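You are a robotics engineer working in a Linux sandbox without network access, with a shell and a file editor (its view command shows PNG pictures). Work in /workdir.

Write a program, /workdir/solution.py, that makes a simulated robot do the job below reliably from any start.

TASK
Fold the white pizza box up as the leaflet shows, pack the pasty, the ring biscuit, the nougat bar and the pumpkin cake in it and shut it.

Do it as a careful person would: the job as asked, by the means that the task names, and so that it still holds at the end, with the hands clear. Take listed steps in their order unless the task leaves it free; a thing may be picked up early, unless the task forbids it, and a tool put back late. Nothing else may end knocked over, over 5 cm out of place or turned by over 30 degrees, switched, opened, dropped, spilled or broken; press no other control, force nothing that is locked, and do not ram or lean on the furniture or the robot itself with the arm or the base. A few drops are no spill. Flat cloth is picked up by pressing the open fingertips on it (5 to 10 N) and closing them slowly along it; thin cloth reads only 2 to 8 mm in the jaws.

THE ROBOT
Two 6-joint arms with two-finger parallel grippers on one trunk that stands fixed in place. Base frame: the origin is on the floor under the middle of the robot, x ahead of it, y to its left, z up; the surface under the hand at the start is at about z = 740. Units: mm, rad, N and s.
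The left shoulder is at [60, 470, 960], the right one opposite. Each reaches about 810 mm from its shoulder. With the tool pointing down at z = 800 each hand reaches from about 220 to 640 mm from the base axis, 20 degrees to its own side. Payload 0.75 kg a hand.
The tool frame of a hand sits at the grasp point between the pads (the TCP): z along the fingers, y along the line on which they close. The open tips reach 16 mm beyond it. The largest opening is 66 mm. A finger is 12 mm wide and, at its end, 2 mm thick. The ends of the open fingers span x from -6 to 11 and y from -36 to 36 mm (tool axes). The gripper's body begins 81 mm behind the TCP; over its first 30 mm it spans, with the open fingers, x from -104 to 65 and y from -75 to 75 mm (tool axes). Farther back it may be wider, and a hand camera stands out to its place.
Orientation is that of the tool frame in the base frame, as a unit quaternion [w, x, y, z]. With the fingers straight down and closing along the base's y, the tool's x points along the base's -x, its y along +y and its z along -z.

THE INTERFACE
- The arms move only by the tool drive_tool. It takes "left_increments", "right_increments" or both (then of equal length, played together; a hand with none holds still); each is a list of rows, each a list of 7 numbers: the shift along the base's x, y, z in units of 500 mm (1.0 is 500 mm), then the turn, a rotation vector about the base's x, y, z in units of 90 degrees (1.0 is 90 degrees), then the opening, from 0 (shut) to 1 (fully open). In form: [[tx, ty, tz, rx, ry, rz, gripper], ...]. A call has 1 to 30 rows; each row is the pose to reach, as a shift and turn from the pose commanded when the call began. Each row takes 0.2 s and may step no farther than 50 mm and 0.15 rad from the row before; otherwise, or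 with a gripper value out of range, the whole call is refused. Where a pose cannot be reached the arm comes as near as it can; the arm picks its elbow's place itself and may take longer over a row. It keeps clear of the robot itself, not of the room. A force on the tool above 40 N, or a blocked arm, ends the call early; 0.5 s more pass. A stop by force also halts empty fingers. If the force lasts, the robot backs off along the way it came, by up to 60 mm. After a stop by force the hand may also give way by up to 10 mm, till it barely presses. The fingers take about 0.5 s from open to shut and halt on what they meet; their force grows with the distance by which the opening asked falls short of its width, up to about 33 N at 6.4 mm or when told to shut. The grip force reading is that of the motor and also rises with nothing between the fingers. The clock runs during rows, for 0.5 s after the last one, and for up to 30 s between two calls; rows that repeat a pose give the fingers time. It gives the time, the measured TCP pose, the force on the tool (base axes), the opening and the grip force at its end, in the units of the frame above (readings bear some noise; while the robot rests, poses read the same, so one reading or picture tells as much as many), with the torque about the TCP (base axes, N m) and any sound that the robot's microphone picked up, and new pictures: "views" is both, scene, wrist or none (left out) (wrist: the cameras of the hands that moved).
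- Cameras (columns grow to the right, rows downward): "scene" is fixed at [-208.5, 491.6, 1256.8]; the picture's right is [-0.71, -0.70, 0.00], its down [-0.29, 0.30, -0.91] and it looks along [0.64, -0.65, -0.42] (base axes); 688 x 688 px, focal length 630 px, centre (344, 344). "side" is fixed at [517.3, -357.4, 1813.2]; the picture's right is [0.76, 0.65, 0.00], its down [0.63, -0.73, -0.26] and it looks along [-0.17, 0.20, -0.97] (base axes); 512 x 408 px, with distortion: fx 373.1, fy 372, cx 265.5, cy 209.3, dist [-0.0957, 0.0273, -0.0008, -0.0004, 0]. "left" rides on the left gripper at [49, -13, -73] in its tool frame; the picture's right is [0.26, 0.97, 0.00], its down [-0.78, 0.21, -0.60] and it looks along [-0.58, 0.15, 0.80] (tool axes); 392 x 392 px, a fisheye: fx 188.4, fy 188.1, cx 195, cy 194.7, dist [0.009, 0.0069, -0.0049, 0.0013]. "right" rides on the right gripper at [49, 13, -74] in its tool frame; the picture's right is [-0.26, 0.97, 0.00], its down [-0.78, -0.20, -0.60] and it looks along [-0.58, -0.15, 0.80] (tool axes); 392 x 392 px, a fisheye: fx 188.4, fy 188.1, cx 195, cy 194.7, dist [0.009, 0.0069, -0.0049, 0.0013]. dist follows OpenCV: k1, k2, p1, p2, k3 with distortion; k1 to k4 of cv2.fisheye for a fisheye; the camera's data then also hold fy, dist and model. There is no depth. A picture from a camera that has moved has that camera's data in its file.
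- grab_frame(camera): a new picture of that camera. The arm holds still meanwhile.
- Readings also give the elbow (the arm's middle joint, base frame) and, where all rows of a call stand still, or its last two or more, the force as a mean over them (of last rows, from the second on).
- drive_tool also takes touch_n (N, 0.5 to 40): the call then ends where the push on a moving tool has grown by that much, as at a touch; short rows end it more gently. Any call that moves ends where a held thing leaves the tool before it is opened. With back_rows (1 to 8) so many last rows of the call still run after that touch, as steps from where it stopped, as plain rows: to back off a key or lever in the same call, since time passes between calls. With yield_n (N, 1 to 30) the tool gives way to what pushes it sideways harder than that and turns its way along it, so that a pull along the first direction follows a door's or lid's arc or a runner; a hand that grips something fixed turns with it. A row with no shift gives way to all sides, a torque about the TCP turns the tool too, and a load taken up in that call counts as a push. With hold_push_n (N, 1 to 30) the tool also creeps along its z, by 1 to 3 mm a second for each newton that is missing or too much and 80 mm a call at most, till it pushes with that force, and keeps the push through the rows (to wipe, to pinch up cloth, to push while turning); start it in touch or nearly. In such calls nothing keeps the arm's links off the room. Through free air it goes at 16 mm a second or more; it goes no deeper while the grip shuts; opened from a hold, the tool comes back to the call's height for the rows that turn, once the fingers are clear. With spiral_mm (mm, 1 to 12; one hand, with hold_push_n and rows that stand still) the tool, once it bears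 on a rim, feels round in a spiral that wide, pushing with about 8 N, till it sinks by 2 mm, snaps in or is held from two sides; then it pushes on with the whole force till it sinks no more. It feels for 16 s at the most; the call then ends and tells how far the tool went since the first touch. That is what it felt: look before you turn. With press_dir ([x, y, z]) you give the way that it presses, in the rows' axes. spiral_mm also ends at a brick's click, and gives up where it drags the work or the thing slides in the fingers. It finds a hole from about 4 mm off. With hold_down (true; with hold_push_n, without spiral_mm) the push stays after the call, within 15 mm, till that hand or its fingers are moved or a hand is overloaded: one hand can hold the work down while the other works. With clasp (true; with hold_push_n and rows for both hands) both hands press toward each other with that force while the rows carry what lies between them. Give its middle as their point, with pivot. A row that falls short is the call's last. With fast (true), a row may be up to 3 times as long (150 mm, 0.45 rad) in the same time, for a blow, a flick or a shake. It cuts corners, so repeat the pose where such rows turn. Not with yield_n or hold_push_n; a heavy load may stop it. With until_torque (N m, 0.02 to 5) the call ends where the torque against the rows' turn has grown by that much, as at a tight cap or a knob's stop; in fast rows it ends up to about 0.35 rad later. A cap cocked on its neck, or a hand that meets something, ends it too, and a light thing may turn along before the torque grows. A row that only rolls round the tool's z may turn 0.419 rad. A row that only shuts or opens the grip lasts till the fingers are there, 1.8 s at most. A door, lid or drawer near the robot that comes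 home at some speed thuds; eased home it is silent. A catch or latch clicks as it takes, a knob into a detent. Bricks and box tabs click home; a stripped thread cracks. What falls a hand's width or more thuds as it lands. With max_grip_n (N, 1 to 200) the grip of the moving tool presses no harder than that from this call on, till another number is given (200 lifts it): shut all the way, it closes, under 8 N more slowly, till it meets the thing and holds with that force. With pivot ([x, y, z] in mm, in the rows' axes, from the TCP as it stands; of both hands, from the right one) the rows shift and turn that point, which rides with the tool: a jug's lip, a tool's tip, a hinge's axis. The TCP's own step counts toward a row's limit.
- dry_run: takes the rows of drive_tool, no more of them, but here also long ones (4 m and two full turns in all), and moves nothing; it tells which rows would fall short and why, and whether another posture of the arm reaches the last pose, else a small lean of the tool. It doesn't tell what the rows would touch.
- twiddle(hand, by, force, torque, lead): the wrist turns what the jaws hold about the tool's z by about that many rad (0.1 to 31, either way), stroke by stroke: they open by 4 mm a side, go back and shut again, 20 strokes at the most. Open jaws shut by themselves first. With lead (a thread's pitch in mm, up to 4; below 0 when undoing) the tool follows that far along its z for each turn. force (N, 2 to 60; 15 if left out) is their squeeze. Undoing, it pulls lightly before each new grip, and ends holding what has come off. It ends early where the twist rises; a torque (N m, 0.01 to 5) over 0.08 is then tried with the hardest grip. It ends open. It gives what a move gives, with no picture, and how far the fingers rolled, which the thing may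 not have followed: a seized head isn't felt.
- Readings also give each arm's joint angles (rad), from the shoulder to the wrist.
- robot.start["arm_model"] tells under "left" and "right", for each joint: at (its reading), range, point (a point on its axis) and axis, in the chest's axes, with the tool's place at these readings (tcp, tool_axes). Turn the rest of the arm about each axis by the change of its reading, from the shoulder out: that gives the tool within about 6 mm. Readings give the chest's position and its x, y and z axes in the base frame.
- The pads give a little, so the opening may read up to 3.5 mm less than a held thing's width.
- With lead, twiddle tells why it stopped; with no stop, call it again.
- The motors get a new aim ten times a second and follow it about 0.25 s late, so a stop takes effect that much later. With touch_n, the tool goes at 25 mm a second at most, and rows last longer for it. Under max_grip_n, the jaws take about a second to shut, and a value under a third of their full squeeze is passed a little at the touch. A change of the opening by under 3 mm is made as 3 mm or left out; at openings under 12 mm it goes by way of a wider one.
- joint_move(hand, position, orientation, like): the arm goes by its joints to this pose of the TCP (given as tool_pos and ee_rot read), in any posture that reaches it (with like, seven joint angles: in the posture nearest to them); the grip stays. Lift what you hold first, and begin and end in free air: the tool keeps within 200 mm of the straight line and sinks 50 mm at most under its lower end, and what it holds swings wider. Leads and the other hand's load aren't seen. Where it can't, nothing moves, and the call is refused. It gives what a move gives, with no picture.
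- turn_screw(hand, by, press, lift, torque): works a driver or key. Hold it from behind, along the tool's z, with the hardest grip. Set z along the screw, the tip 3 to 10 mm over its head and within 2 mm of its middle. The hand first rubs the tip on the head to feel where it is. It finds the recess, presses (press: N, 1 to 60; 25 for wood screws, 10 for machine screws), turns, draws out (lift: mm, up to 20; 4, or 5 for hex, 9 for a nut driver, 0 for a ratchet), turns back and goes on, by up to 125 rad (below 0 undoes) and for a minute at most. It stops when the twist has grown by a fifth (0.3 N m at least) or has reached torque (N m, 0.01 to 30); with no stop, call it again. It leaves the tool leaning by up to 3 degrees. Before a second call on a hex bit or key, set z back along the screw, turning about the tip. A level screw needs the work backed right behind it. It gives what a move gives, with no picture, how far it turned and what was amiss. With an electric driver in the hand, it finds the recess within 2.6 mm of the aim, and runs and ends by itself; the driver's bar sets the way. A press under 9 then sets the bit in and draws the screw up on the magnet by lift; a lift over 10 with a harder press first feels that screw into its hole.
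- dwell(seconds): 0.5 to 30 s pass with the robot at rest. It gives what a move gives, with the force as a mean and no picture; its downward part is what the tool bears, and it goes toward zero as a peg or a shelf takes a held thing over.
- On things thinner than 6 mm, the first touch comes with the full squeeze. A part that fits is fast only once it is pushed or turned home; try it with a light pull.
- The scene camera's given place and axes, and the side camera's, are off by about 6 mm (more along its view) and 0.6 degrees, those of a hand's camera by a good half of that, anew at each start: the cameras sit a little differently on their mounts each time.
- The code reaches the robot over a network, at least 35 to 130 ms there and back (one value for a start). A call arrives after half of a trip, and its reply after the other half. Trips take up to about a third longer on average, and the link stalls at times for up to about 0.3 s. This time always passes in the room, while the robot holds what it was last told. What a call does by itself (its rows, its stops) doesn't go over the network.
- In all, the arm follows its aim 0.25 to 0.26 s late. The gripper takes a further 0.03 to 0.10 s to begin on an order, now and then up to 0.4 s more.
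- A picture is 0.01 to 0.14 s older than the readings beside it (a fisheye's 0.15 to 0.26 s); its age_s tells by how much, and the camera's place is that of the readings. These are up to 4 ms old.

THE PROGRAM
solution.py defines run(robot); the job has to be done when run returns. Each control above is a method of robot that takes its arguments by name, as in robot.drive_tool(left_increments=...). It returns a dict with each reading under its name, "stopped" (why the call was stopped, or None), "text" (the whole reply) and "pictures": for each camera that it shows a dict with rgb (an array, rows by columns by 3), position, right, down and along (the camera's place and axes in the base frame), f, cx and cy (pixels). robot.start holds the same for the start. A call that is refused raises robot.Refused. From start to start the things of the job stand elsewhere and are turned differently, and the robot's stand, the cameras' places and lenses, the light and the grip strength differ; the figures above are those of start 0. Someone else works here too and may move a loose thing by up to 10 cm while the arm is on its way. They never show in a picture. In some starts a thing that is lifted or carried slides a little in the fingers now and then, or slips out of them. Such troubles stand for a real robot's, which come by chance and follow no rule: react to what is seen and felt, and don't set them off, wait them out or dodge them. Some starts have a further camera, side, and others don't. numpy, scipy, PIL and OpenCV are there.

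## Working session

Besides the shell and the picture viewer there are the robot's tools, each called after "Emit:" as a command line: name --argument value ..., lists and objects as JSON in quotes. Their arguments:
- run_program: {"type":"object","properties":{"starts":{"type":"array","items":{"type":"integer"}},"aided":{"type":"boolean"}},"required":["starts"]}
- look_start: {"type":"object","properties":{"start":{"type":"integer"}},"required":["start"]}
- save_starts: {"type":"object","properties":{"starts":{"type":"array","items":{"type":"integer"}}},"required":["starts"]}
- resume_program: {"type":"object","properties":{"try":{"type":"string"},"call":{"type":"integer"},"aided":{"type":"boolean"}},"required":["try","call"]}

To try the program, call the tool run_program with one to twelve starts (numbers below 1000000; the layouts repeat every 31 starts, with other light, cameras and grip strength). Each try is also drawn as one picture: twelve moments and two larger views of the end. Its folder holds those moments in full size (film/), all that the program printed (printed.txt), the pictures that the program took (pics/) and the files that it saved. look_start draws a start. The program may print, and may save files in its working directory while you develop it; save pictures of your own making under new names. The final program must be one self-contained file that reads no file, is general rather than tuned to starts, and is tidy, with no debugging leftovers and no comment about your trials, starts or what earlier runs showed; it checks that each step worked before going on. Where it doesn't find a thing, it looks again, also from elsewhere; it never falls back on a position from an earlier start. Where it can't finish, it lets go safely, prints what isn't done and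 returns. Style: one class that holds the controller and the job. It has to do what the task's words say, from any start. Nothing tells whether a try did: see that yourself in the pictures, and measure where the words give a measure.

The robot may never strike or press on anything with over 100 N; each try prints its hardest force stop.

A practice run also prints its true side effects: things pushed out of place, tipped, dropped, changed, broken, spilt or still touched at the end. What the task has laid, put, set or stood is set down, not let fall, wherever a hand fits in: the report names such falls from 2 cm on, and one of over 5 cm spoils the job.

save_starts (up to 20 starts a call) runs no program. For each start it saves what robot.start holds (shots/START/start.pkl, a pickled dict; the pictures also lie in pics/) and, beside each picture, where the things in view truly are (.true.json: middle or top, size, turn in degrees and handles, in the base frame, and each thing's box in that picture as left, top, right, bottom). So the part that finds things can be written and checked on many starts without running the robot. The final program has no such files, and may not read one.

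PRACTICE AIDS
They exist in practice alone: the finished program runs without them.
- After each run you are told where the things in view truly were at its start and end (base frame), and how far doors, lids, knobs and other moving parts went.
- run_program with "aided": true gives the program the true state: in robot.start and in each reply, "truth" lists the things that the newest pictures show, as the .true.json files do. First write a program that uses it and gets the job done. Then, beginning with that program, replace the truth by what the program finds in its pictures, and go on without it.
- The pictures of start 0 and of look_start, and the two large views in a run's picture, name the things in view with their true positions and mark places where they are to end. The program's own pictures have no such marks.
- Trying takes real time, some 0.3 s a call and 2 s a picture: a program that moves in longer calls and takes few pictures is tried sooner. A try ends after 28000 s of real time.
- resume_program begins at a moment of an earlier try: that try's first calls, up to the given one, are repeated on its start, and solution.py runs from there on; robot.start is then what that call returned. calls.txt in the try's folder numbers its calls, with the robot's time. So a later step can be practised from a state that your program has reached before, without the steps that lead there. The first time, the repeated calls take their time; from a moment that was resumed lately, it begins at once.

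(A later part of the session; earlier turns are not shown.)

```bash
cd /workdir; cat dev/p_ctl.py dev/p_see.py dev/p_plan.py
```

```text
class Trouble(Exception):
    """A step can't be done or didn't work."""


class Packer:
    """Controls both arms and does the job."""

    def __init__(self, robot):
        self.robot = robot
        self.now = {}                                     # the latest readings
        self.note(robot.start)
        self.errors = {hand: np.zeros(18) for hand in SIGN}
        self.mount = {hand: inv(self.read(hand)) @ camera_pose(robot.start['pictures'][hand]) for hand in SIGN}
        self.command = {hand: self.read(hand) for hand in SIGN}
        self.aim = {hand: self.read(hand) for hand in SIGN}
        self.opening = {hand: OPEN for hand in SIGN}
        self.drift = {hand: np.zeros(6) for hand in SIGN}  # which way each joint went last, -1 to 1
        self.bias = {hand: np.zeros(6) for hand in SIGN}
        self.unsure = set(SIGN)                           # hands whose commanded pose is known only roughly
        self.heard = ''
        self.box = None
        self.angles = {}                                  # of the creases that were worked on
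        self.doubt = {}                                   # by how much these may be off
        self.edge, self.leaflet, self.trays = 0, None, []

    # ------------------------------------------------------------ moving the arms

    def note(self, reply):
        self.now.update({key: value for key, value in reply.items() if key != 'pictures'})

    def call(self, control, **arguments):
        reply = getattr(self.robot, control)(**arguments)
        self.note(reply)
        self.heard += reply.get('heard') or ''
        return reply

    def read(self, hand):
        w, x, y, z = self.now[hand + '_ee_rot']
        return pose(Rotation.from_quat([x, y, z, w]).as_matrix(), self.now[hand + '_tool_pos'])

    def gap(self, hand):
        return self.now[hand + '_finger_gap']

    def joints(self, hand):
        """The joint readings, refined by the finer reading of the tool's position."""
        q = np.delete(self.now[hand + '_joint angles'], 2)
        J, miss = jacobian(hand, q), self.now[hand + '_tool_pos'] - forward(hand, q)[:3, 3]
        return q + J.T @ np.linalg.solve(J @ J.T + 400 * np.eye(3), miss)

    def tool(self, hand):
        return true_tool(hand, self.joints(hand), self.errors[hand])

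    def camera(self, hand, q=None):
        errors = self.errors[hand]
        return true_tool(hand, self.joints(hand) if q is None else q, errors) @ self.mount[hand] @ twist(errors[12:])

    def reach(self, hand, T):
        """Joint readings at which the tool truly is at T, or None."""
        errors = self.errors[hand]
        q = inverse(hand, inv(twist(errors[6:12])) @ T)
        if q is None:
            return None
        q -= errors[:6]
        return q if ((q > LIMITS[:, 0] + 0.05) & (q < LIMITS[:, 1] - 0.05)).all() and q[2] > 0.35 else None

    def solve(self, hand, T):
        q = self.reach(hand, T)
        if q is None:
            raise Trouble(f'the {hand} hand can not reach {T[:3, 3].round()}')
        return q

    def strain(self, hand, path):
        """How far the wrist has to roll for a path; infinite where the arm can't follow it."""
        qs = [self.reach(hand, T) for T in path]
        if any(q is None for q in qs) or np.ptp([q[5] for q in qs]) > 3.3:
            return np.inf
        return max(abs(q[5]) for q in qs)

    def synchronise(self, hand):
        """Rises a little by a joint move, after which the commanded pose is known exactly."""
        T = planar(0, 0, 0, 10) @ self.read(hand)
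        x, y, z, w = Rotation.from_matrix(T[:3, :3]).as_quat()
        try:
            self.call('joint_move', hand=hand, position=T[:3, 3].tolist(), orientation=[w, x, y, z],
                      like=list(self.now[hand + '_joint angles']))
        except self.robot.Refused:
            return
        self.command[hand] = T
        self.aim[hand] = self.tool(hand)
        self.unsure.discard(hand)

    def drive(self, hand, commands, openings, **options):
        """Sends commanded poses as rows. Returns why it was stopped, or None.

        Card sliding out of the fingers stops a call too, but is no reason to give up the move.
        """
        rows, last = [], self.command[hand]
        for T, opening in zip(commands, openings):
            rows += [(step, opening) for step in between(last, T, 45, 0.14)]
            last = T
        while rows:
            start, part = self.command[hand], rows[:30]
            increments = [[*((T[:3, 3] - start[:3, 3]) / 500), *(rlog(T[:3, :3] @ start[:3, :3].T) / (np.pi / 2)),
                           float(np.clip(opening / OPEN, 0, 1))] for T, opening in part]
            stopped = self.call('drive_tool', **{hand + '_increments': increments}, **options)['stopped']
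            if not stopped:
                (self.command[hand], self.opening[hand]), rows = part[-1], rows[30:]
                continue
            row = re.search(r'row (\d+)', stopped)
            done = min(int(row[1]), len(part)) if row else len(part)
            self.opening[hand], kept = part[done - 1][1], self.command[OTHER[hand]]
            for each in SIGN if 'left the tool' in stopped else [hand]:
                self.command[each] = forward(each, self.joints(each) - SAG * levers(each, self.joints(each)))
                self.unsure.add(each)
            if 'left the tool' not in stopped:
                return stopped
            if apart(kept, self.command[OTHER[hand]])[0] > 8:
                self.drive(OTHER[hand], [kept], [self.opening[OTHER[hand]]])
            last = rows[min(done, len(rows) - 1)]
            rows = [(T, last[1]) for T in between(self.command[hand], last[0], 45, 0.14)] + rows[done + 1:]
        return None

    def follow(self, hand, path, openings=None, press=None, onward=False, learn=False, **options):
        """Takes the tool along true poses, making up for the joints' sag and friction.

        press is the downward force for each pose (or one for all); onward starts from the last aim instead of
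        from where the tool is; learn corrects later moves by how this one ended.
        """
        openings = [self.opening[hand]] * len(path) if openings is None else list(openings)
        previous = self.solve(hand, self.aim[hand]) if onward else self.joints(hand)
        commands, run = [], np.zeros(6)
        for T, force in zip(path, np.broadcast_to(0 if press is None else press, len(path))):
            q = self.solve(hand, T)
            step, previous = q - previous, q
            self.drift[hand] = np.clip(self.drift[hand] + step / 0.0012, -1, 1)
            run = np.where(run * step < 0, 0, run) + step
            lever = levers(hand, q)
            band = (BAND + [0, 0.023 * lever[1], 0, 0, 0, 0]) * (1 if press is None else 0.7)
            aim = q - SAG * lever + self.bias[hand] - jacobian(hand, q)[2] * force / 1000 / STIFFNESS
            commands.append(forward(hand, aim + band * self.drift[hand]))
        self.aim[hand] = path[-1]
        if press is None:
            self.drift[hand] *= 0.3
            commands += [commands[-1], forward(hand, aim + band * self.drift[hand])]
            openings += openings[-1:] * 2
        stopped = self.drive(hand, commands, openings, **options)
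        if learn and not stopped:
            self.bias[hand] += np.clip(q - self.joints(hand), -0.01, 0.01) * 0.6 * (np.abs(run) > 0.002)
        return stopped

    def line(self, hand, T, opening=None, step=25, hold=0, **options):
        start = self.aim[hand] if options.get('onward') else self.tool(hand)
        path = between(start, T, step, 0.09) + [T] * hold
        return self.follow(hand, path, None if opening is None else [opening] * len(path), **options)

    def settle(self, hand, T, tolerance=1.0):
        for _ in range(3):
            if norm((self.tool(hand) - T)[:2, 3]) > tolerance:
                self.follow(hand, [T], learn=True)

    def travel(self, hand, T, opening=None, over=100):
        """Goes to T, crossing at least so high above the table."""
        here = self.tool(hand)
        opening = self.opening[hand] if opening is None else opening
        if norm((T - here)[:2, 3]) < 60 and apart(here, T)[1] < 0.6:
            stopped = self.line(hand, T, opening)
        else:
            first, last = here.copy(), T.copy()
            first[2, 3], last[2, 3] = max(here[2, 3], TABLE + over), max(T[2, 3], TABLE + over)
            q0 = self.reach(hand, first)
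            q0, q1 = self.joints(hand) if q0 is None else q0, self.solve(hand, last)
            n = int(max(apart(first, last)[0] / 35, np.abs(q1 - q0).max() / 0.12)) + 1
            path = []
            for s in np.linspace(0, 1, n + 1):
                F = true_tool(hand, q0 + (q1 - q0) * s, self.errors[hand])
                level = planar(0, 0, 0, first[2, 3] + (last - first)[2, 3] * s - F[2, 3]) @ F
                path.append(F if self.reach(hand, level) is None else level)
            path = [blend(here, path[0], 0.5)] + path + [blend(last, T, 0.5), T]
            stopped = self.follow(hand, path, [self.opening[hand]] * 2 + [opening] * (len(path) - 2))
        if stopped or apart(self.tool(hand), T)[0] > 15:
            self.synchronise(hand)
            raise Trouble(f'the {hand} hand was held up on its way')

    def park(self, hand):
        self.travel(hand, pose(DOWN, [330, -350 * SIGN[hand], TABLE + 250]), over=160)

    # ------------------------------------------------------------ calibrating

    def picture(self, name):
        """A new picture of a camera, and where that camera is."""
        return self.view(name, self.call('grab_frame', camera=name)['pictures'][name])

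    def view(self, name, picture):
        if name not in SIGN:
            return picture, camera_pose(picture)
        return dict(picture, clear=clear_part(picture, inv(self.mount[name]), self.gap(name))), self.camera(name)

    def fit_freely(self, picture, camera, box):
        """The box's pose in the camera's frame, trusting neither: pose, covariance, hits, share."""
        start = inv(camera) @ box
        x, _, _, _ = fit_outline(picture, lambda x: (twist(x[:6]) @ start @ planar(*x[6:]), self.angles),
                                 [8] * 3 + [0.04] * 3 + [20, 20, 4], (22, 15, 10, 6))
        start = twist(x[:6]) @ start @ planar(*x[6:])
        x, covariance, hits, share = fit_outline(picture, lambda x: (twist(x) @ start, self.angles),
                                                 [10] * 3 + [0.04] * 3, (4, 3, 3))
        return twist(x) @ start, covariance, hits, share

    def search_box(self, views):
        """Finds the box anywhere on the table, roughly. Returns whether it did."""
        best = (0, None)
        for picture, camera in views:
            for box in box_candidates(picture, camera, self.angles, 3):
                T, _, hits, share = self.fit_freely(picture, camera, box)
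                found = camera @ T
                if share > 0.45 and hits > best[0] and found[2, 2] > 0.98 and abs(found[2, 3] - TABLE) < 45:
                    best = (hits, planar(*found[:2, 3], heading(found), TABLE))
        if best[0] > 80:
            self.box = best[1]
        return best[0] > 80

    def adjust(self, sights):
        """Fits the arms' errors and the box's place to sights of the box. Returns each sight's misfit."""
        hands = sorted({sight[0] for sight in sights})
        whiten = [np.linalg.inv(np.linalg.cholesky(covariance + np.diag([0.4] * 3 + [0.0015] * 3) ** 2))
                  for _, _, _, covariance in sights]

        def residuals(x):
            box = planar(*x[:3], TABLE)
            errors = dict(zip(hands, x[3:].reshape(-1, 18) * ARM_SPREAD))
            parts = []
            for (hand, q, T, _), W in zip(sights, whiten):
                camera = true_tool(hand, q, errors[hand]) @ self.mount[hand] @ twist(errors[hand][12:])
                parts.append(W @ untwist(T @ inv(box) @ camera))
            return np.concatenate(parts + [x[3:]])

        x = np.concatenate([self.box[:2, 3], [heading(self.box)]] + [self.errors[hand] / ARM_SPREAD for hand in hands])
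        fit = least_squares(residuals, x, loss='soft_l1', f_scale=2.0, max_nfev=30)
        self.box = planar(*fit.x[:3], TABLE)
        self.errors.update(zip(hands, fit.x[3:].reshape(-1, 18) * ARM_SPREAD))
        return norm(fit.fun[:6 * len(sights)].reshape(-1, 6), axis=1)

    def viewpoints(self, hand):
        """Varied tool poses from which a hand's camera sees the blank."""
        if hand == 'right':
            anchor = self.box
            plan = [(0, -60, 210, 0, 0, 0), (0, 40, 150, -45, 0, 25), (-20, 60, 170, -90, -25, 0),
                    (0, -40, 130, -90, 28, 0), (0, -150, 150, -110, 0, -20), (-40, -260, 140, 20, 0, 0),
                    (0, -250, 150, 90, -15, -20), (-20, -120, 130, 90, 28, 0), (0, -30, 140, 100, -28, 0),
                    (0, 20, 140, 140, 0, -25), (-30, -80, 130, 170, 0, 0), (-60, -30, 130, 0, -10, -30)]
        else:
            front = apply(self.box, [0, 120, 0])
            anchor = planar(np.clip(front[0] - 40, 300, 420), max(front[1] + 40, 20), 0, TABLE)
            plan = [(0, 80, 230, -90, 0, 0), (-40, 0, 150, -60, 0, 10), (0, -60, 130, -20, -10, 25),
                    (40, -70, 150, -130, -25, 25), (0, -40, 130, -90, 10, 30), (100, 60, 190, -110, -20, 10),
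                    (-40, 120, 180, -75, 10, -10), (-20, -80, 140, -160, -10, 30)]
        for x, y, height, turn, lean_x, lean_y in plan:
            R = rexp(rad([-lean_y, lean_x, 0])) @ rz(rad(turn)) @ DOWN
            p = apply(anchor, [x, y, height])
            p[0] = max(p[0], 290 - min(lean_x, 0) * 1.5)
            for _ in range(8):
                if self.reach(hand, pose(R, p)) is not None:
                    yield pose(R, p)
                    break
                p[:2] += 15 * unit((SHOULDER[hand] - p)[:2])

    def calibrate(self):
        """Learns from pictures of the flat blank how the hands truly stand against their readings.

        Returns those pictures, each with its camera's pose.
        """
        views = [self.view(name, picture) for name, picture in self.robot.start['pictures'].items()]
        for hand in SIGN:
            self.synchronise(hand)
        self.park('left')
        if not self.search_box(views):
            self.find_box()
        for _ in range(3):
            sights, pictures = [], []
            for hand in ('right', 'left'):
                for T in list(self.viewpoints(hand)):
                    self.travel(hand, T)
                    picture, camera = self.picture(hand)
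                    pictures.append((picture, hand, self.joints(hand)))
                    seen, covariance, hits, share = self.fit_freely(picture, camera, self.box)
                    if hits > 50 and share > 0.5:
                        sights.append((hand, self.joints(hand), seen, covariance))
                        misfit = self.adjust(sights)
                self.park(hand)
            good = [sight[0] for sight, miss in zip(sights, misfit) if miss < 6] if sights else []
            if good.count('right') >= 9 and good.count('left') >= 5:
                self.adjust([sight for sight, miss in zip(sights, misfit) if miss < 6])
                return [(picture, self.camera(hand, q)) for picture, hand, q in pictures]
            self.errors = {hand: np.zeros(18) for hand in SIGN}
            self.find_box()
        raise Trouble('the pictures of the blank do not agree')

    def find_box(self):
        """Looks for the box all over the table, from several places."""
        for y in (-300, -120, -450):
            self.travel('right', pose(DOWN, [340, y, TABLE + 260]), over=160)
            if self.search_box([self.picture(name) for name in self.robot.start['pictures'] if name != 'left']):
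                return
        raise Trouble('the box is not to be seen')

    def look_round(self, views):
        """Finds the table's edge, the leaflet and the tray."""
        self.edge, self.leaflet = survey(views, self.box)
        self.trays = [self.seek_tray(views)]
        self.park('left')

    def seek_tray(self, views):
        views = list(views)
        for height in (220, 290):
            for x, y, turn in ((330, 140, 0), (470, 200, 0), (440, 120, -60)):
                self.travel('left', pose(rz(rad(turn)) @ DOWN, [x - height + 220, y, TABLE + height]), OPEN)
                views.append(self.picture('left'))
            tray = find_tray(views)
            if tray is not None:
                return tray
        raise Trouble('the tray is not to be seen')

    # ------------------------------------------------------------ keeping track of the box

    def expect(self, name, angle, doubt):
        self.angles[name], self.doubt[name] = angle, doubt

    def overviews(self, focus):
        """Poses from which the right hand looks down on a point of the box, the handiest first."""
        here, poses = self.tool('right'), []
        over = 260 if self.angles.get('back wall', 0) > 10 else 175
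        for turn in (0, 90, 180, -90):
            T = self.box @ planar(*focus, turn, over) @ pose(DOWN)
            T[0, 3] = max(T[0, 3], 260)
            for _ in range(8):
                if self.reach('right', T) is not None:
                    poses.append(T)
                    break
                T[:2, 3] += 15 * unit((SHOULDER['right'] - T[:3, 3])[:2])
        return sorted(poses, key=lambda T: abs(self.reach('right', T)[5] - self.joints('right')[5]))

    # ------------------------------------------------------------ finding room for the work

    def clearance(self, points):
        """How far points (last but one axis) keep from the leaflet, which leans back, and from the tray."""
        room = np.full(points.shape[:-1], np.inf)
        if self.leaflet is not None:
            x, y, z = np.moveaxis(apply(inv(self.leaflet), points), -1, 0)
            room = np.maximum(0.45 * z - x, np.abs(y) - LEAFLET / 2)
        for tray in self.trays:
            beyond = np.abs(apply(inv(tray), points)) - [TRAY[0] / 2, TRAY[1] / 2, 14]
            room = np.minimum(room, beyond.max(-1))
        return room.min(-1)

    def room_for_box(self, boxes):
        """The room that the box has at each of these places."""
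        rim = rim_points(np.eye(4), self.angles, RIM_PANEL, lifted(RIM_POINT, 1))[::7]
        points = apply_all(boxes, rim)
        bearing = apply_all(boxes, lifted([[-90, 90], [-90, -320]], 0))[..., 0].min(1) - self.edge + 25
        platform = np.where(rim[:, 2] > 15, points[..., 0] - PLATFORM_FRONT - 18, np.inf).min(1)
        return np.minimum.reduce([self.clearance(points) - 6, bearing, platform])

    def room_for_hand(self, hand, boxes, poses):
        """The room and reach that a hand has for poses in the box's frame, at each of these places of the box."""
        outline = np.vstack([apply(T, hand_points(OPEN, 2)) for T in poses])
        points = apply_all(boxes, outline)
        wrists = apply_all(boxes, np.array([T[:3, 3] - HAND * T[:3, 2] for T in poses]))
        platform = np.where(points[..., 2] < PLATFORM_TOP + 22, points[..., 0] - PLATFORM_FRONT - 26, np.inf).min(1)
        return np.minimum.reduce([self.clearance(points) - 6, platform, 588 - norm(wrists - SHOULDER[hand], axis=2).max(1)])

    def best_way(self, hand, box, ways):
        """Of several lists of poses in the box's frame, the one that suits a hand best: its room and its key."""
        best = (-np.inf, -np.inf, None)
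        for key, poses in ways.items():
            strain = self.strain(hand, [box @ T for T in poses])
            if np.isfinite(strain):
                room = self.room_for_hand(hand, box[None], poses)[0]
                best = max(best, (min(room, 12) - strain, room, key), key=lambda item: item[0])
        return best[1:]

    def make_room(self, focus, **work):
        """Finds the box and, if need be, slides it to where the hands can work at it.

        work gives for each hand its ways of doing the work, each a list of poses. Returns the right hand's best way.
        """
        for count in range(4):
            self.locate(focus)
            room = min(self.best_way(hand, self.box, ways)[0] for hand, ways in work.items())
            if room > -3 * count or not self.move_box(work, room) and room > -12:
                return self.best_way('right', self.box, work['right'])[1] if 'right' in work else None
        raise Trouble('there is no room to work at the box')

    def move_box(self, work, present):
        """Slides the box to a better place for this work. Returns whether there was one."""
        walls = [name for name in ('front wall', 'left side', 'right side') if self.angles.get(name, 0) > 65]
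        here = np.array([*self.box[:2, 3], heading(self.box)])
        places = np.array(list(product(range(270, 531, 10), range(-340, 21, 12), range(-30, 31, 5) if walls else here[2:])))
        boxes = np.array([planar(*place, TABLE) for place in places])
        room = np.minimum.reduce([self.room_for_box(boxes)] + [
            np.max([self.room_for_hand(hand, boxes, poses) for poses in ways.values()], 0) for hand, ways in work.items()])
        worth = np.minimum(room, 14) - 0.05 * norm((places - HOME) * [1, 1, 4], axis=1)
        tightest = min(self.room_for_box(self.box[None])[0], 0) - 5
        for i in np.argsort(-worth)[:300]:
            way = [self.box] + between(self.box, boxes[i], 14, 0.04)
            if (room[i] < present + 3 or self.room_for_box(np.array(way)).min() < tightest
                    or any(self.best_way(hand, boxes[i], ways)[1] is None for hand, ways in work.items())):
                continue
            moves = [inv(self.box) @ box for box in way[::3] + way[-1:]]
            grips = {(name, turn): pinching(name, self.angles[name], turn) for name in walls for turn in (1, -1)}
            grips = grips or {(None, turn): straddling('front wall', 155, turn, 0, 60) for turn in (1, -1)}
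            margin, key = self.best_way('right', self.box, {key: [M @ T for M in moves] for key, T in grips.items()})
            if margin > -5:
                self.say(f'move {here.round()} -> {places[i]} room {present:.0f} -> {room[i]:.0f} by {key}')
                self.slide(way, *key)
                return True
        return False

    def slide(self, way, wall, turn):
        """Takes the box along a way: by a wall or, while it is flat, with the fingertips pressed on its base."""
        hand, start = 'right', self.box
        if wall:
            def at(box, z=0):
                return box @ pinching(wall, self.angles[wall], turn, z)

            self.travel(hand, at(start, 55), 28)
            self.line(hand, at(start), 28, learn=True)
            self.line(hand, at(start), 0, hold=3, onward=True, max_grip_n=16)
            self.follow(hand, [at(box) for box in way + way[-1:]])
            self.line(hand, at(way[-1]), 28, hold=2, onward=True)
        else:
            def at(box, z=0):
                return box @ straddling('front wall', 155, turn, 0, 60, z)

            self.land(hand, partial(at, start), 60, 12)
            self.follow(hand, [at(box) for box in way + way[-1:]], press=12)
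        self.box = way[-1]
        self.leave(hand, partial(at, self.box), 55)
```

```bash
cd /workdir; cat dev/p_job.py dev/har.py dev/t14.py; cat dev/o.sh
```

```text
    # ------------------------------------------------------------ working at a crease

    def land(self, hand, at, opening, force, high=75):
        """Sets a fingertip down and presses it on; at(height) gives the poses."""
        self.travel(hand, at(high), opening)
        self.line(hand, at(7), opening, step=18, learn=True)
        self.settle(hand, at(6))
        self.follow(hand, [at(z) for z in (3, 0, -1.5, -1.5, 0, 0)], press=np.array([0, 0, 0, 0, 0.6, 1]) * force)

    def leave(self, hand, at, high=75):
        self.follow(hand, [at(2), at(4), at(6)] + between(at(6), at(high), 25, 0.1))
        if hand in self.unsure:
            self.synchronise(hand)

    def work(self, at, way, force=PRESS, grip=15, pace=1.0):
        """Takes the right hand through (lean, opening) pairs with one fingertip pressed on; at gives the poses."""
        steps = [way[0]]
        for a, b in zip(way, way[1:]):
            n = int(np.abs(np.subtract(a, b)).max() / 4.5 / pace) + 1
            steps += list(np.linspace(a, b, n + 1)[1:])
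        path = [at(*step) for step in steps[1:] + steps[-1:]]
        self.follow('right', path, [step[1] for step in steps], press=force, max_grip_n=grip)

    def on_box(self, poses, *fixed, **options):
        """The function poses, with its first arguments fixed and its results taken from the box to the base frame."""
        return lambda *rest: self.box @ poses(*fixed, *rest, **options)

    def stroke(self, name, at, length, inside, squeeze, peak):
        """Pinches a low panel's edge against the pressed fingertip and rolls the hand, which bends the crease."""
        hand, first, rest = 'right', -1.9, rad(max(self.angles[name], 0))
        flat = rest < rad(4)
        height, out = length * np.sin(rest), length * np.cos(rest)
        width = inside + out + height * np.tan(rad(first - 6))
        self.follow(hand, [at(first, width)] * 6, [width - (7 if flat else 3)] * 6, press=PRESS, onward=True,
                    max_grip_n=10 if flat else squeeze)
        self.tell(f'close {width:.1f}', hand, name)
        gap = max(self.gap(hand), width - (4 if flat else 1))
        inside = max(inside + gap + 0.7 - width, 2)
        ahead = 0 if flat else np.arctan2(height, inside + out) - rad(first)

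        def span(lean):
            a = ahead + rad(lean)
            return (inside * np.cos(a) + np.sqrt(length**2 - (inside * np.sin(a)) ** 2)) * np.cos(ahead)

        top = min(48, deg(np.arctan2(length * np.sin(rad(peak)), inside + length * np.cos(rad(peak))) - ahead) - 6)
        parts = [(np.linspace(first, top, 17)[1:], squeeze)]
        if flat:
            parts = [(first + np.cumsum([0.4, 0.4, 0.5, 0.5, 0.7, 0.9, 1.1, 1.3, 1.5, 1.5, 1.5, 1.7, 2]), 10),
                     (np.arange(14, 49, 2.0), squeeze)]
        for leans, grip in parts:
            widths = gap + span(leans) - span(first)
            self.follow(hand, [at(*step) for step in zip(leans, widths)], [widths[-1] - (6 if flat else 4)] * len(leans),
                        press=PRESS, onward=True, max_grip_n=grip)
            self.tell(f'roll {leans[-1]:.0f} {widths[-1]:.1f}', hand, name)
            if self.gap(hand) < widths[-1] - 4.5:
                break
        self.work(at, [(leans[-1], self.gap(hand)), (max(leans[-1] - 14, 0), min(self.gap(hand) + 9, OPEN)), (-1, OPEN)])
        self.expect(name, deg(rest) + 15, 18)

    def sweep(self, name, at, length, inside, peak, hold):
        """Closes the outer finger under a half-raised panel and leans over with it, up to an angle."""
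        way = [(-1, OPEN)]
        for angle in np.linspace(self.angles[name], peak, 8):
            lean = np.interp(angle, [64, 103, 145, 172], [-1, 38, 38, 20])
            way.append((lean, min(pushing_gap(length, inside, angle, lean), OPEN)))
        self.work(at, way, grip=10)
        if hold:
            self.call('dwell', seconds=hold)
        self.tell(f'swept {way[-1][1]:.1f}', 'right', name)
        self.work(at, [way[-1], (np.interp(peak, [72, 111], [-1, 34]), min(way[-1][1] + 18, OPEN)), (-1, OPEN)])
        self.expect(name, max(self.angles[name], springback(peak)), 15)

    def fold(self, name, length, peak, hold=0):
        """Bends a panel up from the table and on to a peak angle, from which it springs back."""
        squeeze, before, focus = 4, -90, apply(crease(name), [-45, 0, 0])[:2]
        ways = {turn: [straddling(name, inside, turn, lean, opening) for inside, lean, opening in (
            (62 - length, -2, OPEN), (62 - length, 48, 50), (min(length - 2, 45), 38, 29))] for turn in (1, -1)}
        for _ in range(12):
            turn = self.make_room(focus, right=ways)
            rest = self.angles.setdefault(name, 0.0)
            if rest > springback(peak) - 3:
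                return
            squeeze, before = squeeze + (rest < before + 3), rest
            inside = min(62 - length * np.cos(rad(rest)), length - 2, 45)
            enough = peak <= 115 + inside or inside > length - 7
            at = self.on_box(straddling, name, inside, turn)
            self.land('right', partial(at, -1.9, OPEN), OPEN, PRESS)
            self.tell(f'down {inside:.1f} rest {rest:.0f}', 'right', name)
            if rest < 34:
                self.stroke(name, at, length, inside, squeeze, peak)
            else:
                self.sweep(name, at, length, inside, peak if enough else 115 + inside, hold * enough)
            self.leave('right', partial(at, -1, OPEN))
        raise Trouble(f'the {name} does not come up')

    def nudge(self, name):
        """Pushes a side wall upright again."""
        ways = {turn: [straddling(name, 32, turn, lean, 50) for lean in (-2, 32)] for turn in (1, -1)}
        at = self.on_box(straddling, name, 32, self.make_room((0, 0), right=ways))
        self.land('right', partial(at, -1, OPEN), OPEN, PRESS)
        self.sweep(name, at, WALL, 32, 97, 2)
        self.leave('right', partial(at, -1, OPEN))
        self.expect(name, 82, 8)

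    def swing_ear(self, name, way):
        """Swings an ear in with one fingertip, turning about the other, which is pressed on the wall beside it."""
        ways = {turn: [at_ear(name, turn, *step) for step in way] for turn in (1, -1)}
        turn = self.make_room(apply(crease(name), [0, 0, 0])[:2] * [0.3, 0.8], right=ways)
        at, splay, high = self.on_box(at_ear, name, turn), -self.angles.get(name, 0) - 4, 75
        if splay > 0:
            wide, high = self.on_box(at_ear, name, turn, out=min(8 + 0.6 * splay, 30)), 7
            self.land('right', partial(wide, *way[0]), OPEN, PRESS)
            self.work(wide, [way[0], (-5, 8), way[0]], grip=20)
            self.follow('right', [wide(*way[0], z) for z in (2, 4, 7)])
        self.land('right', partial(at, *way[0]), way[0][1], PRESS, high)
        self.tell('ear down', 'right', 'front wall')
        for leg in zip(way, way[1:]):
            self.work(at, leg, grip=20, pace=0.8)
        self.call('dwell', seconds=4)
        self.tell('ear peak', 'right', 'front wall')
        self.work(at, [way[-1], (60, 12)], grip=20)
        self.leave('right', partial(at, 60, 12))
        self.expect(name, 87, 20)

    def roll_over(self):
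        """The right hand stands the front wall up, the left one hooks the inner wall down, the right one shuts it."""
        name = 'front wall'
        self.make_room((0, 50), right={0: [caging(32, -1, OPEN), caging(32, 45, 56), caging(4, 0, 6)]},
                       left={0: [hooking(-48, 84, OPEN), hooking(-48, 42, OPEN), hooking(-23, 14, 29)]})
        start = min(67 - 51.7 * np.cos(rad(self.angles[name])), 32)
        cage, hook = self.on_box(caging), self.on_box(hooking)

        def holding(lean, angle=89, inside=start):
            return lean, min(pushing_gap(51.7, inside, angle, lean), OPEN)

        self.land('right', lambda z: cage(start - np.clip(0.3 * (z - 8), 0, 10), -1, OPEN, z), OPEN, PRESS, high=100)
        self.tell('down', 'right', name)
        self.work(partial(cage, start), [(-1, OPEN), holding(0, 60), holding(8, 70), holding(22, 80), holding(35, 88),
                                         holding(45)], grip=10)
        self.tell('held', 'right', name)
        self.travel('left', hook(-30, 120, OPEN), OPEN, over=130)
        self.line('left', hook(-48, 84, OPEN), learn=True)
        self.settle('left', hook(-48, 80, OPEN))
        beyond = np.zeros(3)
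        for x, z, opening, force in ((-48, 64, 66, 0), (-48, 52, 66, 4), (-48, 46, 66, 9), (-48, 42, 66, 13),
                                     (-48, 38, 64, 16), (-47, 33, 60, 17), (-43, 27, 53, 13), (-37, 22, 45, 8),
                                     (-30, 18, 37, 6), (-25, 15, 31, 5), (-23, 14, 29, 4)):
            T = hook(x, z, opening)
            self.line('left', pose(p=beyond) @ T, opening, step=5, hold=1, press=force, onward=True, max_grip_n=20)
            beyond[:2] = np.clip(beyond + 0.5 * (T - self.tool('left'))[:3, 3], -12, 12)[:2]
            self.tell(f'{x} {z} {beyond}', 'left', name)
        steps = [(inside, *holding(45, 89, inside)) for inside in (start, 33, 35, 36)]
        self.follow('right', [cage(*step) for step in steps], [step[2] for step in steps], press=4, onward=True)
        self.work(partial(cage, 36), [holding(lean, 89, 36) for lean in (45, 30, 15, 0)], 10)
        self.tell('upright', 'right', name)
        steps = ((-27, 18, 40), (-30, 26, 46), (-28, 36, 52), (-24, 48, 54), (-18, 64, 54), (-8, 90, 54), (20, 140, 54))
        self.follow('left', [hook(*step) for step in steps], [step[2] for step in steps], onward=True)
        self.park('left')
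        self.tell('left away', 'right', name)
        for inside in (29, 23, 18, 14):
            self.line('right', cage(inside, 0, inside + 1.5), inside + 1.5, step=3, hold=1, press=4, onward=True,
                      max_grip_n=20)
            self.tell(f'a {inside}', 'right', name)
        self.click(cage)

    def click(self, cage):
        """Squeezes the doubled front wall and rocks it, until its tabs drop into their slots."""
        self.heard = ''
        for lean in (0, -3, -6, 0, 5, 10, 0, -6, 0, 5, 10, 0):
            gap = self.gap('right')
            T = cage(gap * np.cos(rad(lean)) - 2, lean, gap, max(-gap * np.sin(rad(lean)), 0))
            self.line('right', T, 0, step=3, hold=2, press=2, onward=True, max_grip_n=200)
            self.tell(f'r {lean}', 'right', 'front wall')
            if lean == 0 and 'click' in self.heard:
                break
        self.line('right', cage(17, 0, 30, 1), 30, hold=2, onward=True)
        self.leave('right', partial(cage, 17, 0, 30))
        for name in PANELS:
            if name in ('front wall', 'wall top', 'inner wall') or 'side' in name or 'front ear' in name:
                self.expect(name, 89, 3)
        if 'click' not in self.heard:
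            raise Trouble('the tabs of the inner wall did not click')

    def raise_back(self):
        """Lifts the lid by a wing, which bends the back wall up, while the left hand holds the box down."""
        self.make_room((0, -60), right={0: [holding_wing(0), holding_wing(85)]}, left={0: [holding_side()]})
        wing, side = self.on_box(holding_wing), self.on_box(holding_side)
        self.travel('right', wing(0, 55), 34)
        self.travel('left', side(60), 34, over=130)
        for hand, T, grip in (('left', side(), 20), ('right', wing(0), 18)):
            self.line(hand, T, 34, learn=True)
            self.settle(hand, T)
            self.line(hand, T, 0, hold=3, onward=True, max_grip_n=grip)
        self.follow('left', [side()] * 3, press=[4, 8, 12], onward=True)
        for angle in (10, 20, 32, 45, 60, 75, 85):
            self.line('right', wing(angle), onward=True, step=4)
            self.tell(f'{angle}', 'right', 'back wall')
        self.call('dwell', seconds=3)
        self.follow('right', [wing(angle) for angle in range(85, 49, -5)], onward=True)
        self.line('right', wing(50), 34, hold=2, onward=True)
        self.leave('right', partial(wing, 50), 60)
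        self.follow('left', [side()] * 3, press=[8, 4, 0], onward=True)
        self.line('left', side(), 34, hold=2, onward=True)
        self.leave('left', side, 60)
        self.park('left')
        self.expect('back wall', 26, 15)
        self.expect('lid', 10, 15)

    # ------------------------------------------------------------ packing

    def plan_grasp(self, name, food):
        """Poses, as upright as can be, in which the left hand takes a food and lays it in its place; or None."""
        length, width, _, _ = FOODS[name]
        for lean in (0, 10, -10, 16, -16, 21, -21, 26, -26, 30, -30):
            takes = [food @ planar(0, 0, a) @ holding_food(lean) for a in range(0, 360, 180 if length > width else 20)]
            takes, lays = ([T for T in poses if np.isfinite(self.strain('left', [T, raised(T, 62)]))]
                           for poses in (takes, [self.box @ T for T in laying(name, lean)]))
            if takes and lays:
                return min(product(takes, lays), key=lambda pair: self.strain('left', pair))
        return None

    def pack(self, name):
        """Moves a food from where it lies to its place in the box."""
        hand, width = 'left', FOODS[name][1]
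        wide = min(width + 18, OPEN)
        take, lay = self.plan_grasp(name, self.find_food(name))
        self.travel(hand, raised(take, 50), wide)
        self.picture(hand)
        self.line(hand, raised(take, 22), learn=True)
        self.settle(hand, raised(take, 20))
        self.line(hand, take, step=8, learn=True)
        self.line(hand, take, 0, hold=6, onward=True, max_grip_n=SOFT_GRIP)
        self.food(f'{name} gripped')
        lay = raised(lay, (self.tool(hand) - take)[2, 3])
        self.travel(hand, raised(lay, 60), over=72)
        self.picture(hand)
        self.food('over')
        self.line(hand, raised(lay, 8), step=12, learn=True)
        self.line(hand, raised(lay, -1), step=3, onward=True)
        self.line(hand, raised(lay, -1), self.gap(hand) + 8, hold=2, onward=True)
        self.follow(hand, [raised(lay, z) for z in (3, 10, 25, 45, 62)], onward=True)
        self.picture(hand)
        self.food('left')

    def pack_all(self):
        ways = {lean: [T for name in FOODS for T in laying(name, lean)[-1:]] for lean in (16, 21, 26)}
        self.make_room((0, 0), left=ways)
        self.park('right')
        for name in sorted(FOODS, key=lambda name: norm(self.find_food(name)[:3, 3] - SHOULDER['left'])):
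            self.pack(name)
        self.park('left')

    # ------------------------------------------------------------ shutting

    def shut(self):
        """The right hand swings the lid over; the left one stops the box from sliding and tucks the flap in."""
        way = [(250, 85), (225, 90), (205, 100), (185, 112), (165, 125), (140, 140), (115, 152), (95, 160), (75, 166),
               (62, 135), (48, 100), (34, 72), (24, 72), (14, 72), (6, 72), (0, 72)]
        ways = {turn: [behind_lid(turn, *step) for step in ((265, 170), (250, 85), (-43, 72))] for turn in (1, -1)}
        turn = self.make_room((0, 0), right=ways, left={0: [before_wall(4, 36, 40), on_flap(28, 55), on_flap(21, 107)]})
        behind, before, flap = self.on_box(behind_lid, turn), self.on_box(before_wall), self.on_box(on_flap)
        self.travel('right', behind(265, 170), OPEN, over=250)
        self.travel('left', before(16, 70, 40), 60)
        self.line('left', before(14, 40, 40))
        self.line('left', before(4, 36, 40), learn=True)
        self.line('right', behind(*way[0]))
        self.follow('right', [behind(*step) for step in way[1:]], onward=True)
        self.line('right', behind(-43, 72), step=3, onward=True, hold=1)
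        self.tell('swung', 'right', 'back wall')
        self.follow('left', [before(*step) for step in ((15, 45), (28, 70), (32, 100), (28, 130), (12, 145))]
                    + [flap(28, 55, 10)], [40] * 6, onward=True)
        self.settle('left', flap(28, 55, 10))
        self.follow('left', [flap(*step) for step in ((28, 58), (27, 65), (26, 72), (24.5, 80), (23, 88), (22, 96),
                                                      (21, 103), (21, 107))], onward=True)
        self.tell('bent', 'left', 'front wall')
        for gape in (18, 15, 12, 9):
            self.line('right', behind(-45, 52 + 46 * np.tan(rad(gape))), step=2, onward=True, hold=1)
            if gape > 9:
                self.line('left', flap(gape, 107, 3, 22), step=4, onward=True, hold=1)
            self.tell(f'{gape}', 'left', 'front wall')
        self.follow('left', [before(*step) for step in ((-7, 68), (0, 70), (10, 75), (25, 85))], onward=True)
        for lean, z, force in ((-38, 57, 2), (-30, 53, 5), (-30, 52, 10)):
            self.line('right', behind(2 - OPEN * np.cos(rad(lean)), z, lean), step=3, onward=True, hold=2, press=force)
        self.tell('pressed', 'right', 'back wall')
        self.follow('right', [behind(-55 + 0.5 * z, 53 + z, -30) for z in (0, 2, 4, 7, 10, 20, 40, 60, 90, 120)], onward=True)
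        self.park('left')
        for name in ('back wall', 'lid', 'lid flap'):
            self.expect(name, 90, 10)

    # ------------------------------------------------------------ the job

    def steps(self):
        """The steps of the job in their order, each with its name."""
        sides = ('left side', 'right side')
        for side in sides:
            yield f'folding the {side} up', partial(self.fold, side, WALL, 139, 8)
        for ear in ('left front ear', 'left back ear', 'right back ear', 'right front ear'):
            yield f'folding the {ear} in', partial(self.swing_ear, ear, EAR_SWING)
        yield 'creasing the top of the front wall', partial(self.fold, 'wall top', 55.1, 155, 5)
        for side in sides:
            yield f'standing the {side} upright', partial(self.nudge, side)
        yield 'folding the front wall up', partial(self.fold, 'front wall', 51.7, 86, 3)
        yield 'rolling the inner wall over', self.roll_over
        for ear in ('left back ear', 'right back ear'):
            yield f'pressing the {ear} in', partial(self.swing_ear, ear, EAR_PRESS)
        for wing in ('left lid wing', 'right lid wing'):
            yield f'folding the {wing} in', partial(self.fold, wing, 43.9, 168, 4)
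        yield 'folding the lid flap in', partial(self.fold, 'lid flap', 42, 125)
        yield 'raising the back wall', self.raise_back
        yield 'packing', self.pack_all
        yield 'shutting the lid', self.shut
"""dev harness round packer.Packer"""
from packer import *
import packer,pickle,time,traceback,base
np.set_printoptions(precision=1,suppress=True,linewidth=200)
OUTF=None
def say(*a):
    global OUTF
    if OUTF is None: OUTF=open('out.txt','w')
    print(*a,file=OUTF,flush=True)
SHORT={'left side':'Ls','right side':'Rs','left front ear':'Lf','right front ear':'Rf','left back ear':'Lb','right back ear':'Rb','front wall':'F','wall top':'A','inner wall':'B','back wall':'K','lid':'L','left lid wing':'Lw','right lid wing':'Rw','lid flap':'P'}
def SHOW(n):
    for k,v in(('side',('Ls','Rs','Lf','Lb','Rf','Rb')),('ear',('Ls','Rs','Lf','Lb','Rf','Rb')),('top',('F','A','B')),('front wall',('F','A','B','Ls','Rs','Lf','Rf')),('inner',('F','A','B','Ls','Rs','Lf','Rf'))):
        if k in n: return v
    return ('K','L','P','Lw','Rw')
class Dev(Packer):
    show=();snap=True;heard=''
    def __init__(s,robot,state=None):
        Dev.last=s;s.truth={};s.n=0;s.log=[];s.states={}
        if state:
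            s.robot=robot;s.now={};s.unsure=set();s.__dict__.update(pickle.load(open(f'/workdir/runs/{state[0]}/states.pkl','rb'))[state[1]]);s.note(robot.start)
        else: super().__init__(robot)
    def note(s,r):
        super().note(r)
        for t in r.get('truth',[]): s.truth[t['name']]=t
        if 'truth' in r: s.fresh={t['name']:t for t in r['truth']}
    def call(s,control,**k):
        r=super().call(control,**k);s.n+=1
        if r.get('stopped'): say('STOP',s.n,r['stopped'][:200])
        for l in r.get('text','').split('\n'):
            if 'short' in l or 'reach' in l or 'sound' in l or 'hear' in l or 'microphone' in l: say('TEXT',s.n,l[:200])
        return r
    def picture(s,name):
        p,c=super().picture(name)
        s.log.append(dict(name=name,p=p,cam=c,n=s.n,q={h:s.joints(h) for h in SIGN},tool={h:s.tool(h) for h in SIGN},gap={h:s.gap(h) for h in SIGN},truth=dict(s.truth),box=s.box,angles=dict(s.angles)));return p,c
    def mark(s,tag):
        s.states[s.n]=pickle.loads(pickle.dumps({k:v for k,v in s.__dict__.items() if k not in('robot','log','states','show')}));say('MARK',tag,s.n,'t',s.now['t'])
    def tangles(s): return {n[16:]:t['now'] for n,t in s.truth.items() if 'now' in t}
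    def tbox(s):
        F=getattr(s,'fresh',s.truth);W='white pizza box'
        if W not in F: return base.true_box(s.truth)
        b=F[W];a=rad((b['yaw'])%360-180);P=[[0,0]];Q=[b['centre'][:2]]
        for n,(par,pt,ax,_) in PANELS.items():
            t=F.get(W+' '+n)
            if t and (par=='base' or (abs(t['pivot'][2]-741)<.5 and n in('lid','lid flap','wall top','inner wall'))): P.append(pt);Q.append(t['pivot'][:2])
        P=np.array(P,float);Q=np.array(Q,float);p=P-P.mean(0);q=(Q-Q.mean(0))@rz(a)[:2,:2]
        a+=(p[:,0]*q[:,1]-p[:,1]*q[:,0]).sum()/((p*p).sum()+57**2)
        return pose(rz(a),[*(Q.mean(0)-rz(a)[:2,:2]@P.mean(0)),TABLE])
    def st(s,tag,hand='right',K=np.eye(4),flip=None):
        if 'white pizza box' not in s.truth: return say(tag,s.gap(hand),s.now[hand+'_force'])
        b=s.tbox();A=s.tangles();T=inv(b@K)@s.tool(hand);g=s.gap(hand);a,c=sorted([apply(T,TIP+[0,k*g/2,0]) for k in(1,-1)],key=lambda p:p[0])
        say(tag,a,c,'g',g,s.now[hand+'_grip_force'],'F',np.round(s.now[hand+'_force']),' '.join(f'{v}{A.get(k,0):.0f}'+'?'*('white pizza box '+k not in s.fresh) for k,v in SHORT.items() if v in s.show),'box',b[:2,3],round(heading(b)))
    def say(s,*a): say(*a)
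    def gauge(s):
        G=s.tbox()@inv(s.box)
        for k in SIGN: s.errors[k][6:12]=untwist(G@twist(s.errors[k][6:12]));s.aim[k]=s.tool(k)
        s.box=s.tbox();s.trays=[G@t for t in s.trays];s.leaflet=None if s.leaflet is None else G@s.leaflet;s.edge+=apply(G,[s.edge,-200,TABLE])[0]-s.edge
    def locate(s,focus=None):
        fresh=set()
        if focus is not None:
            for T in s.overviews(focus)[:2]:
                s.travel('right',T,OPEN);s.picture('right');s.log[-1].update(focus=focus,doubt=dict(s.doubt));fresh|=set(s.fresh)
            for e in s.log[-2:]: e.update(truth=dict(s.truth),fresh=fresh,tbox=s.tbox())
        s.box=s.tbox();s.angles.update({k:v for k,v in s.tangles().items() if ('white pizza box '+k in fresh or focus is None) and (abs(v)>.5 or k in s.angles)})
        s.doubt={k:3 for k in s.angles}
    def go(s,first='',last=None):
        on=not first
        for name,f in s.steps():
            on=on or first in name
            if on:
                s.show=SHOW(name);say('==',name);f();s.mark(name)
                if last and last in name: return
    def find_food(s,name):
        s.cur=name;t=s.truth[name];return planar(*t['centre'][:2],t['yaw'],t['foot_top_z'][0])
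    def food(s,tag):
        t=s.truth[s.cur];T=s.tool('left');say(tag,'tip',apply(T,TIP),'lean',round(deg(np.arccos(-T[2,2]))),'g',s.gap('left'),s.now['left_grip_force'],'F',np.round(s.now['left_force']),t['centre'],t['yaw'],t['tilt'],'?'*(s.cur not in s.fresh),'inbox',apply(inv(s.box),t['centre']))
    def tell(s,tag,hand,name): s.st(tag,hand,crease(name))
    def save(s): pickle.dump(s.log,open('log.pkl','wb'));pickle.dump(s.states,open('states.pkl','wb'))
def main(f):
    def run(robot):
        try: f(robot)
        except Exception: say(traceback.format_exc()[-600:])
        finally: Dev.last.save()
    return run
def adopt(robot,state):
    """a Dev from a state of the old framework (start 1, true gauge)"""
    import ctl
    c=Dev(robot,('036_start1',48));G=c.tbox0=base.true_box(pickle.load(open('/workdir/runs/036_start1/states.pkl','rb'))[48]['truth'])@inv(c.box)
    d=pickle.load(open(f'/workdir/runs/{state[0]}/states.pkl','rb'))[state[1]]
    c.truth=d['truth'];c.now.update(d['r']);c.note(robot.start);c.n=d['n']
    for h in SIGN: c.errors[h][6:12]=untwist(G@twist(c.errors[h][6:12]))
    c.command['right']=d['cmd']['right'];c.opening['right']=d['g']['right'];c.aim['right']=c.tool('right');c.bias['right']=d['bias']['right']
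    c.synchronise('left');c.box=c.tbox();return c
import sys,pickle,time; sys.path.insert(0,'/workdir/dev')
from packer import *
M=pickle.load(open('dev/maps.pkl','rb'))
class Done(Exception): pass
class S(Packer):
    def __init__(s,m):
        s.box,s.edge,s.leaflet,t=m;s.trays=[t];s.angles={};s.doubt={};s.errors={h:np.zeros(18) for h in SIGN};s.out=[]
    def locate(s,f): pass
    def say(s,t): pass
    def slide(s,way,wall,turn): s.box=way[-1];s.out.append(f'>{s.box[0,3]:.0f},{s.box[1,3]:.0f},{heading(s.box):.0f}{(wall or "d")[0]}')
    def make_room(s,f,**w):
        try: super().make_room(f,**w)
        except Trouble: s.out.append('FAIL')
        s.out.append(f'{min(s.best_way(h,s.box,x)[0] for h,x in w.items()):.0f}');raise Done
after=[{'left side':80},{'right side':80},{'left front ear':87},{'left back ear':87},{'right back ear':87},{'right front ear':87},{'wall top':87},{},{},{'front wall':50},{'front wall':89,'inner wall':90,'left side':89,'right side':89},{},{},{'left lid wing':95},{'right lid wing':95},{'lid flap':60},{'back wall':26,'lid':10},{},{}]
tags='Ls Rs Lf Lb Rb Rf A nL nR F roll pL pR Lw Rw P K pack shut'.split()
for k,m in M.items():
    s=S(m);t=time.time();s.find_food=None
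    for (n,f),a,g in zip(s.steps(),after,tags):
        s.out.append(g+':')
        try: f()
        except Done: pass
        s.angles.update(a)
    print(k,' '.join(s.out).replace(': ',':'),f'{time.time()-t:.0f}s')
#!/bin/bash
# o.sh [n]: out.txt of the last n runs
for d in $(ls -d /workdir/runs/* | tail -${1:-1}); do basename $d; cat $d/out.txt | sed 's/  */ /g; s/\[ /[/g; s/\.0\b//g; s/\. / /g; s/\.\]/]/g; s/, / /g' | cut -c1-220; done
```

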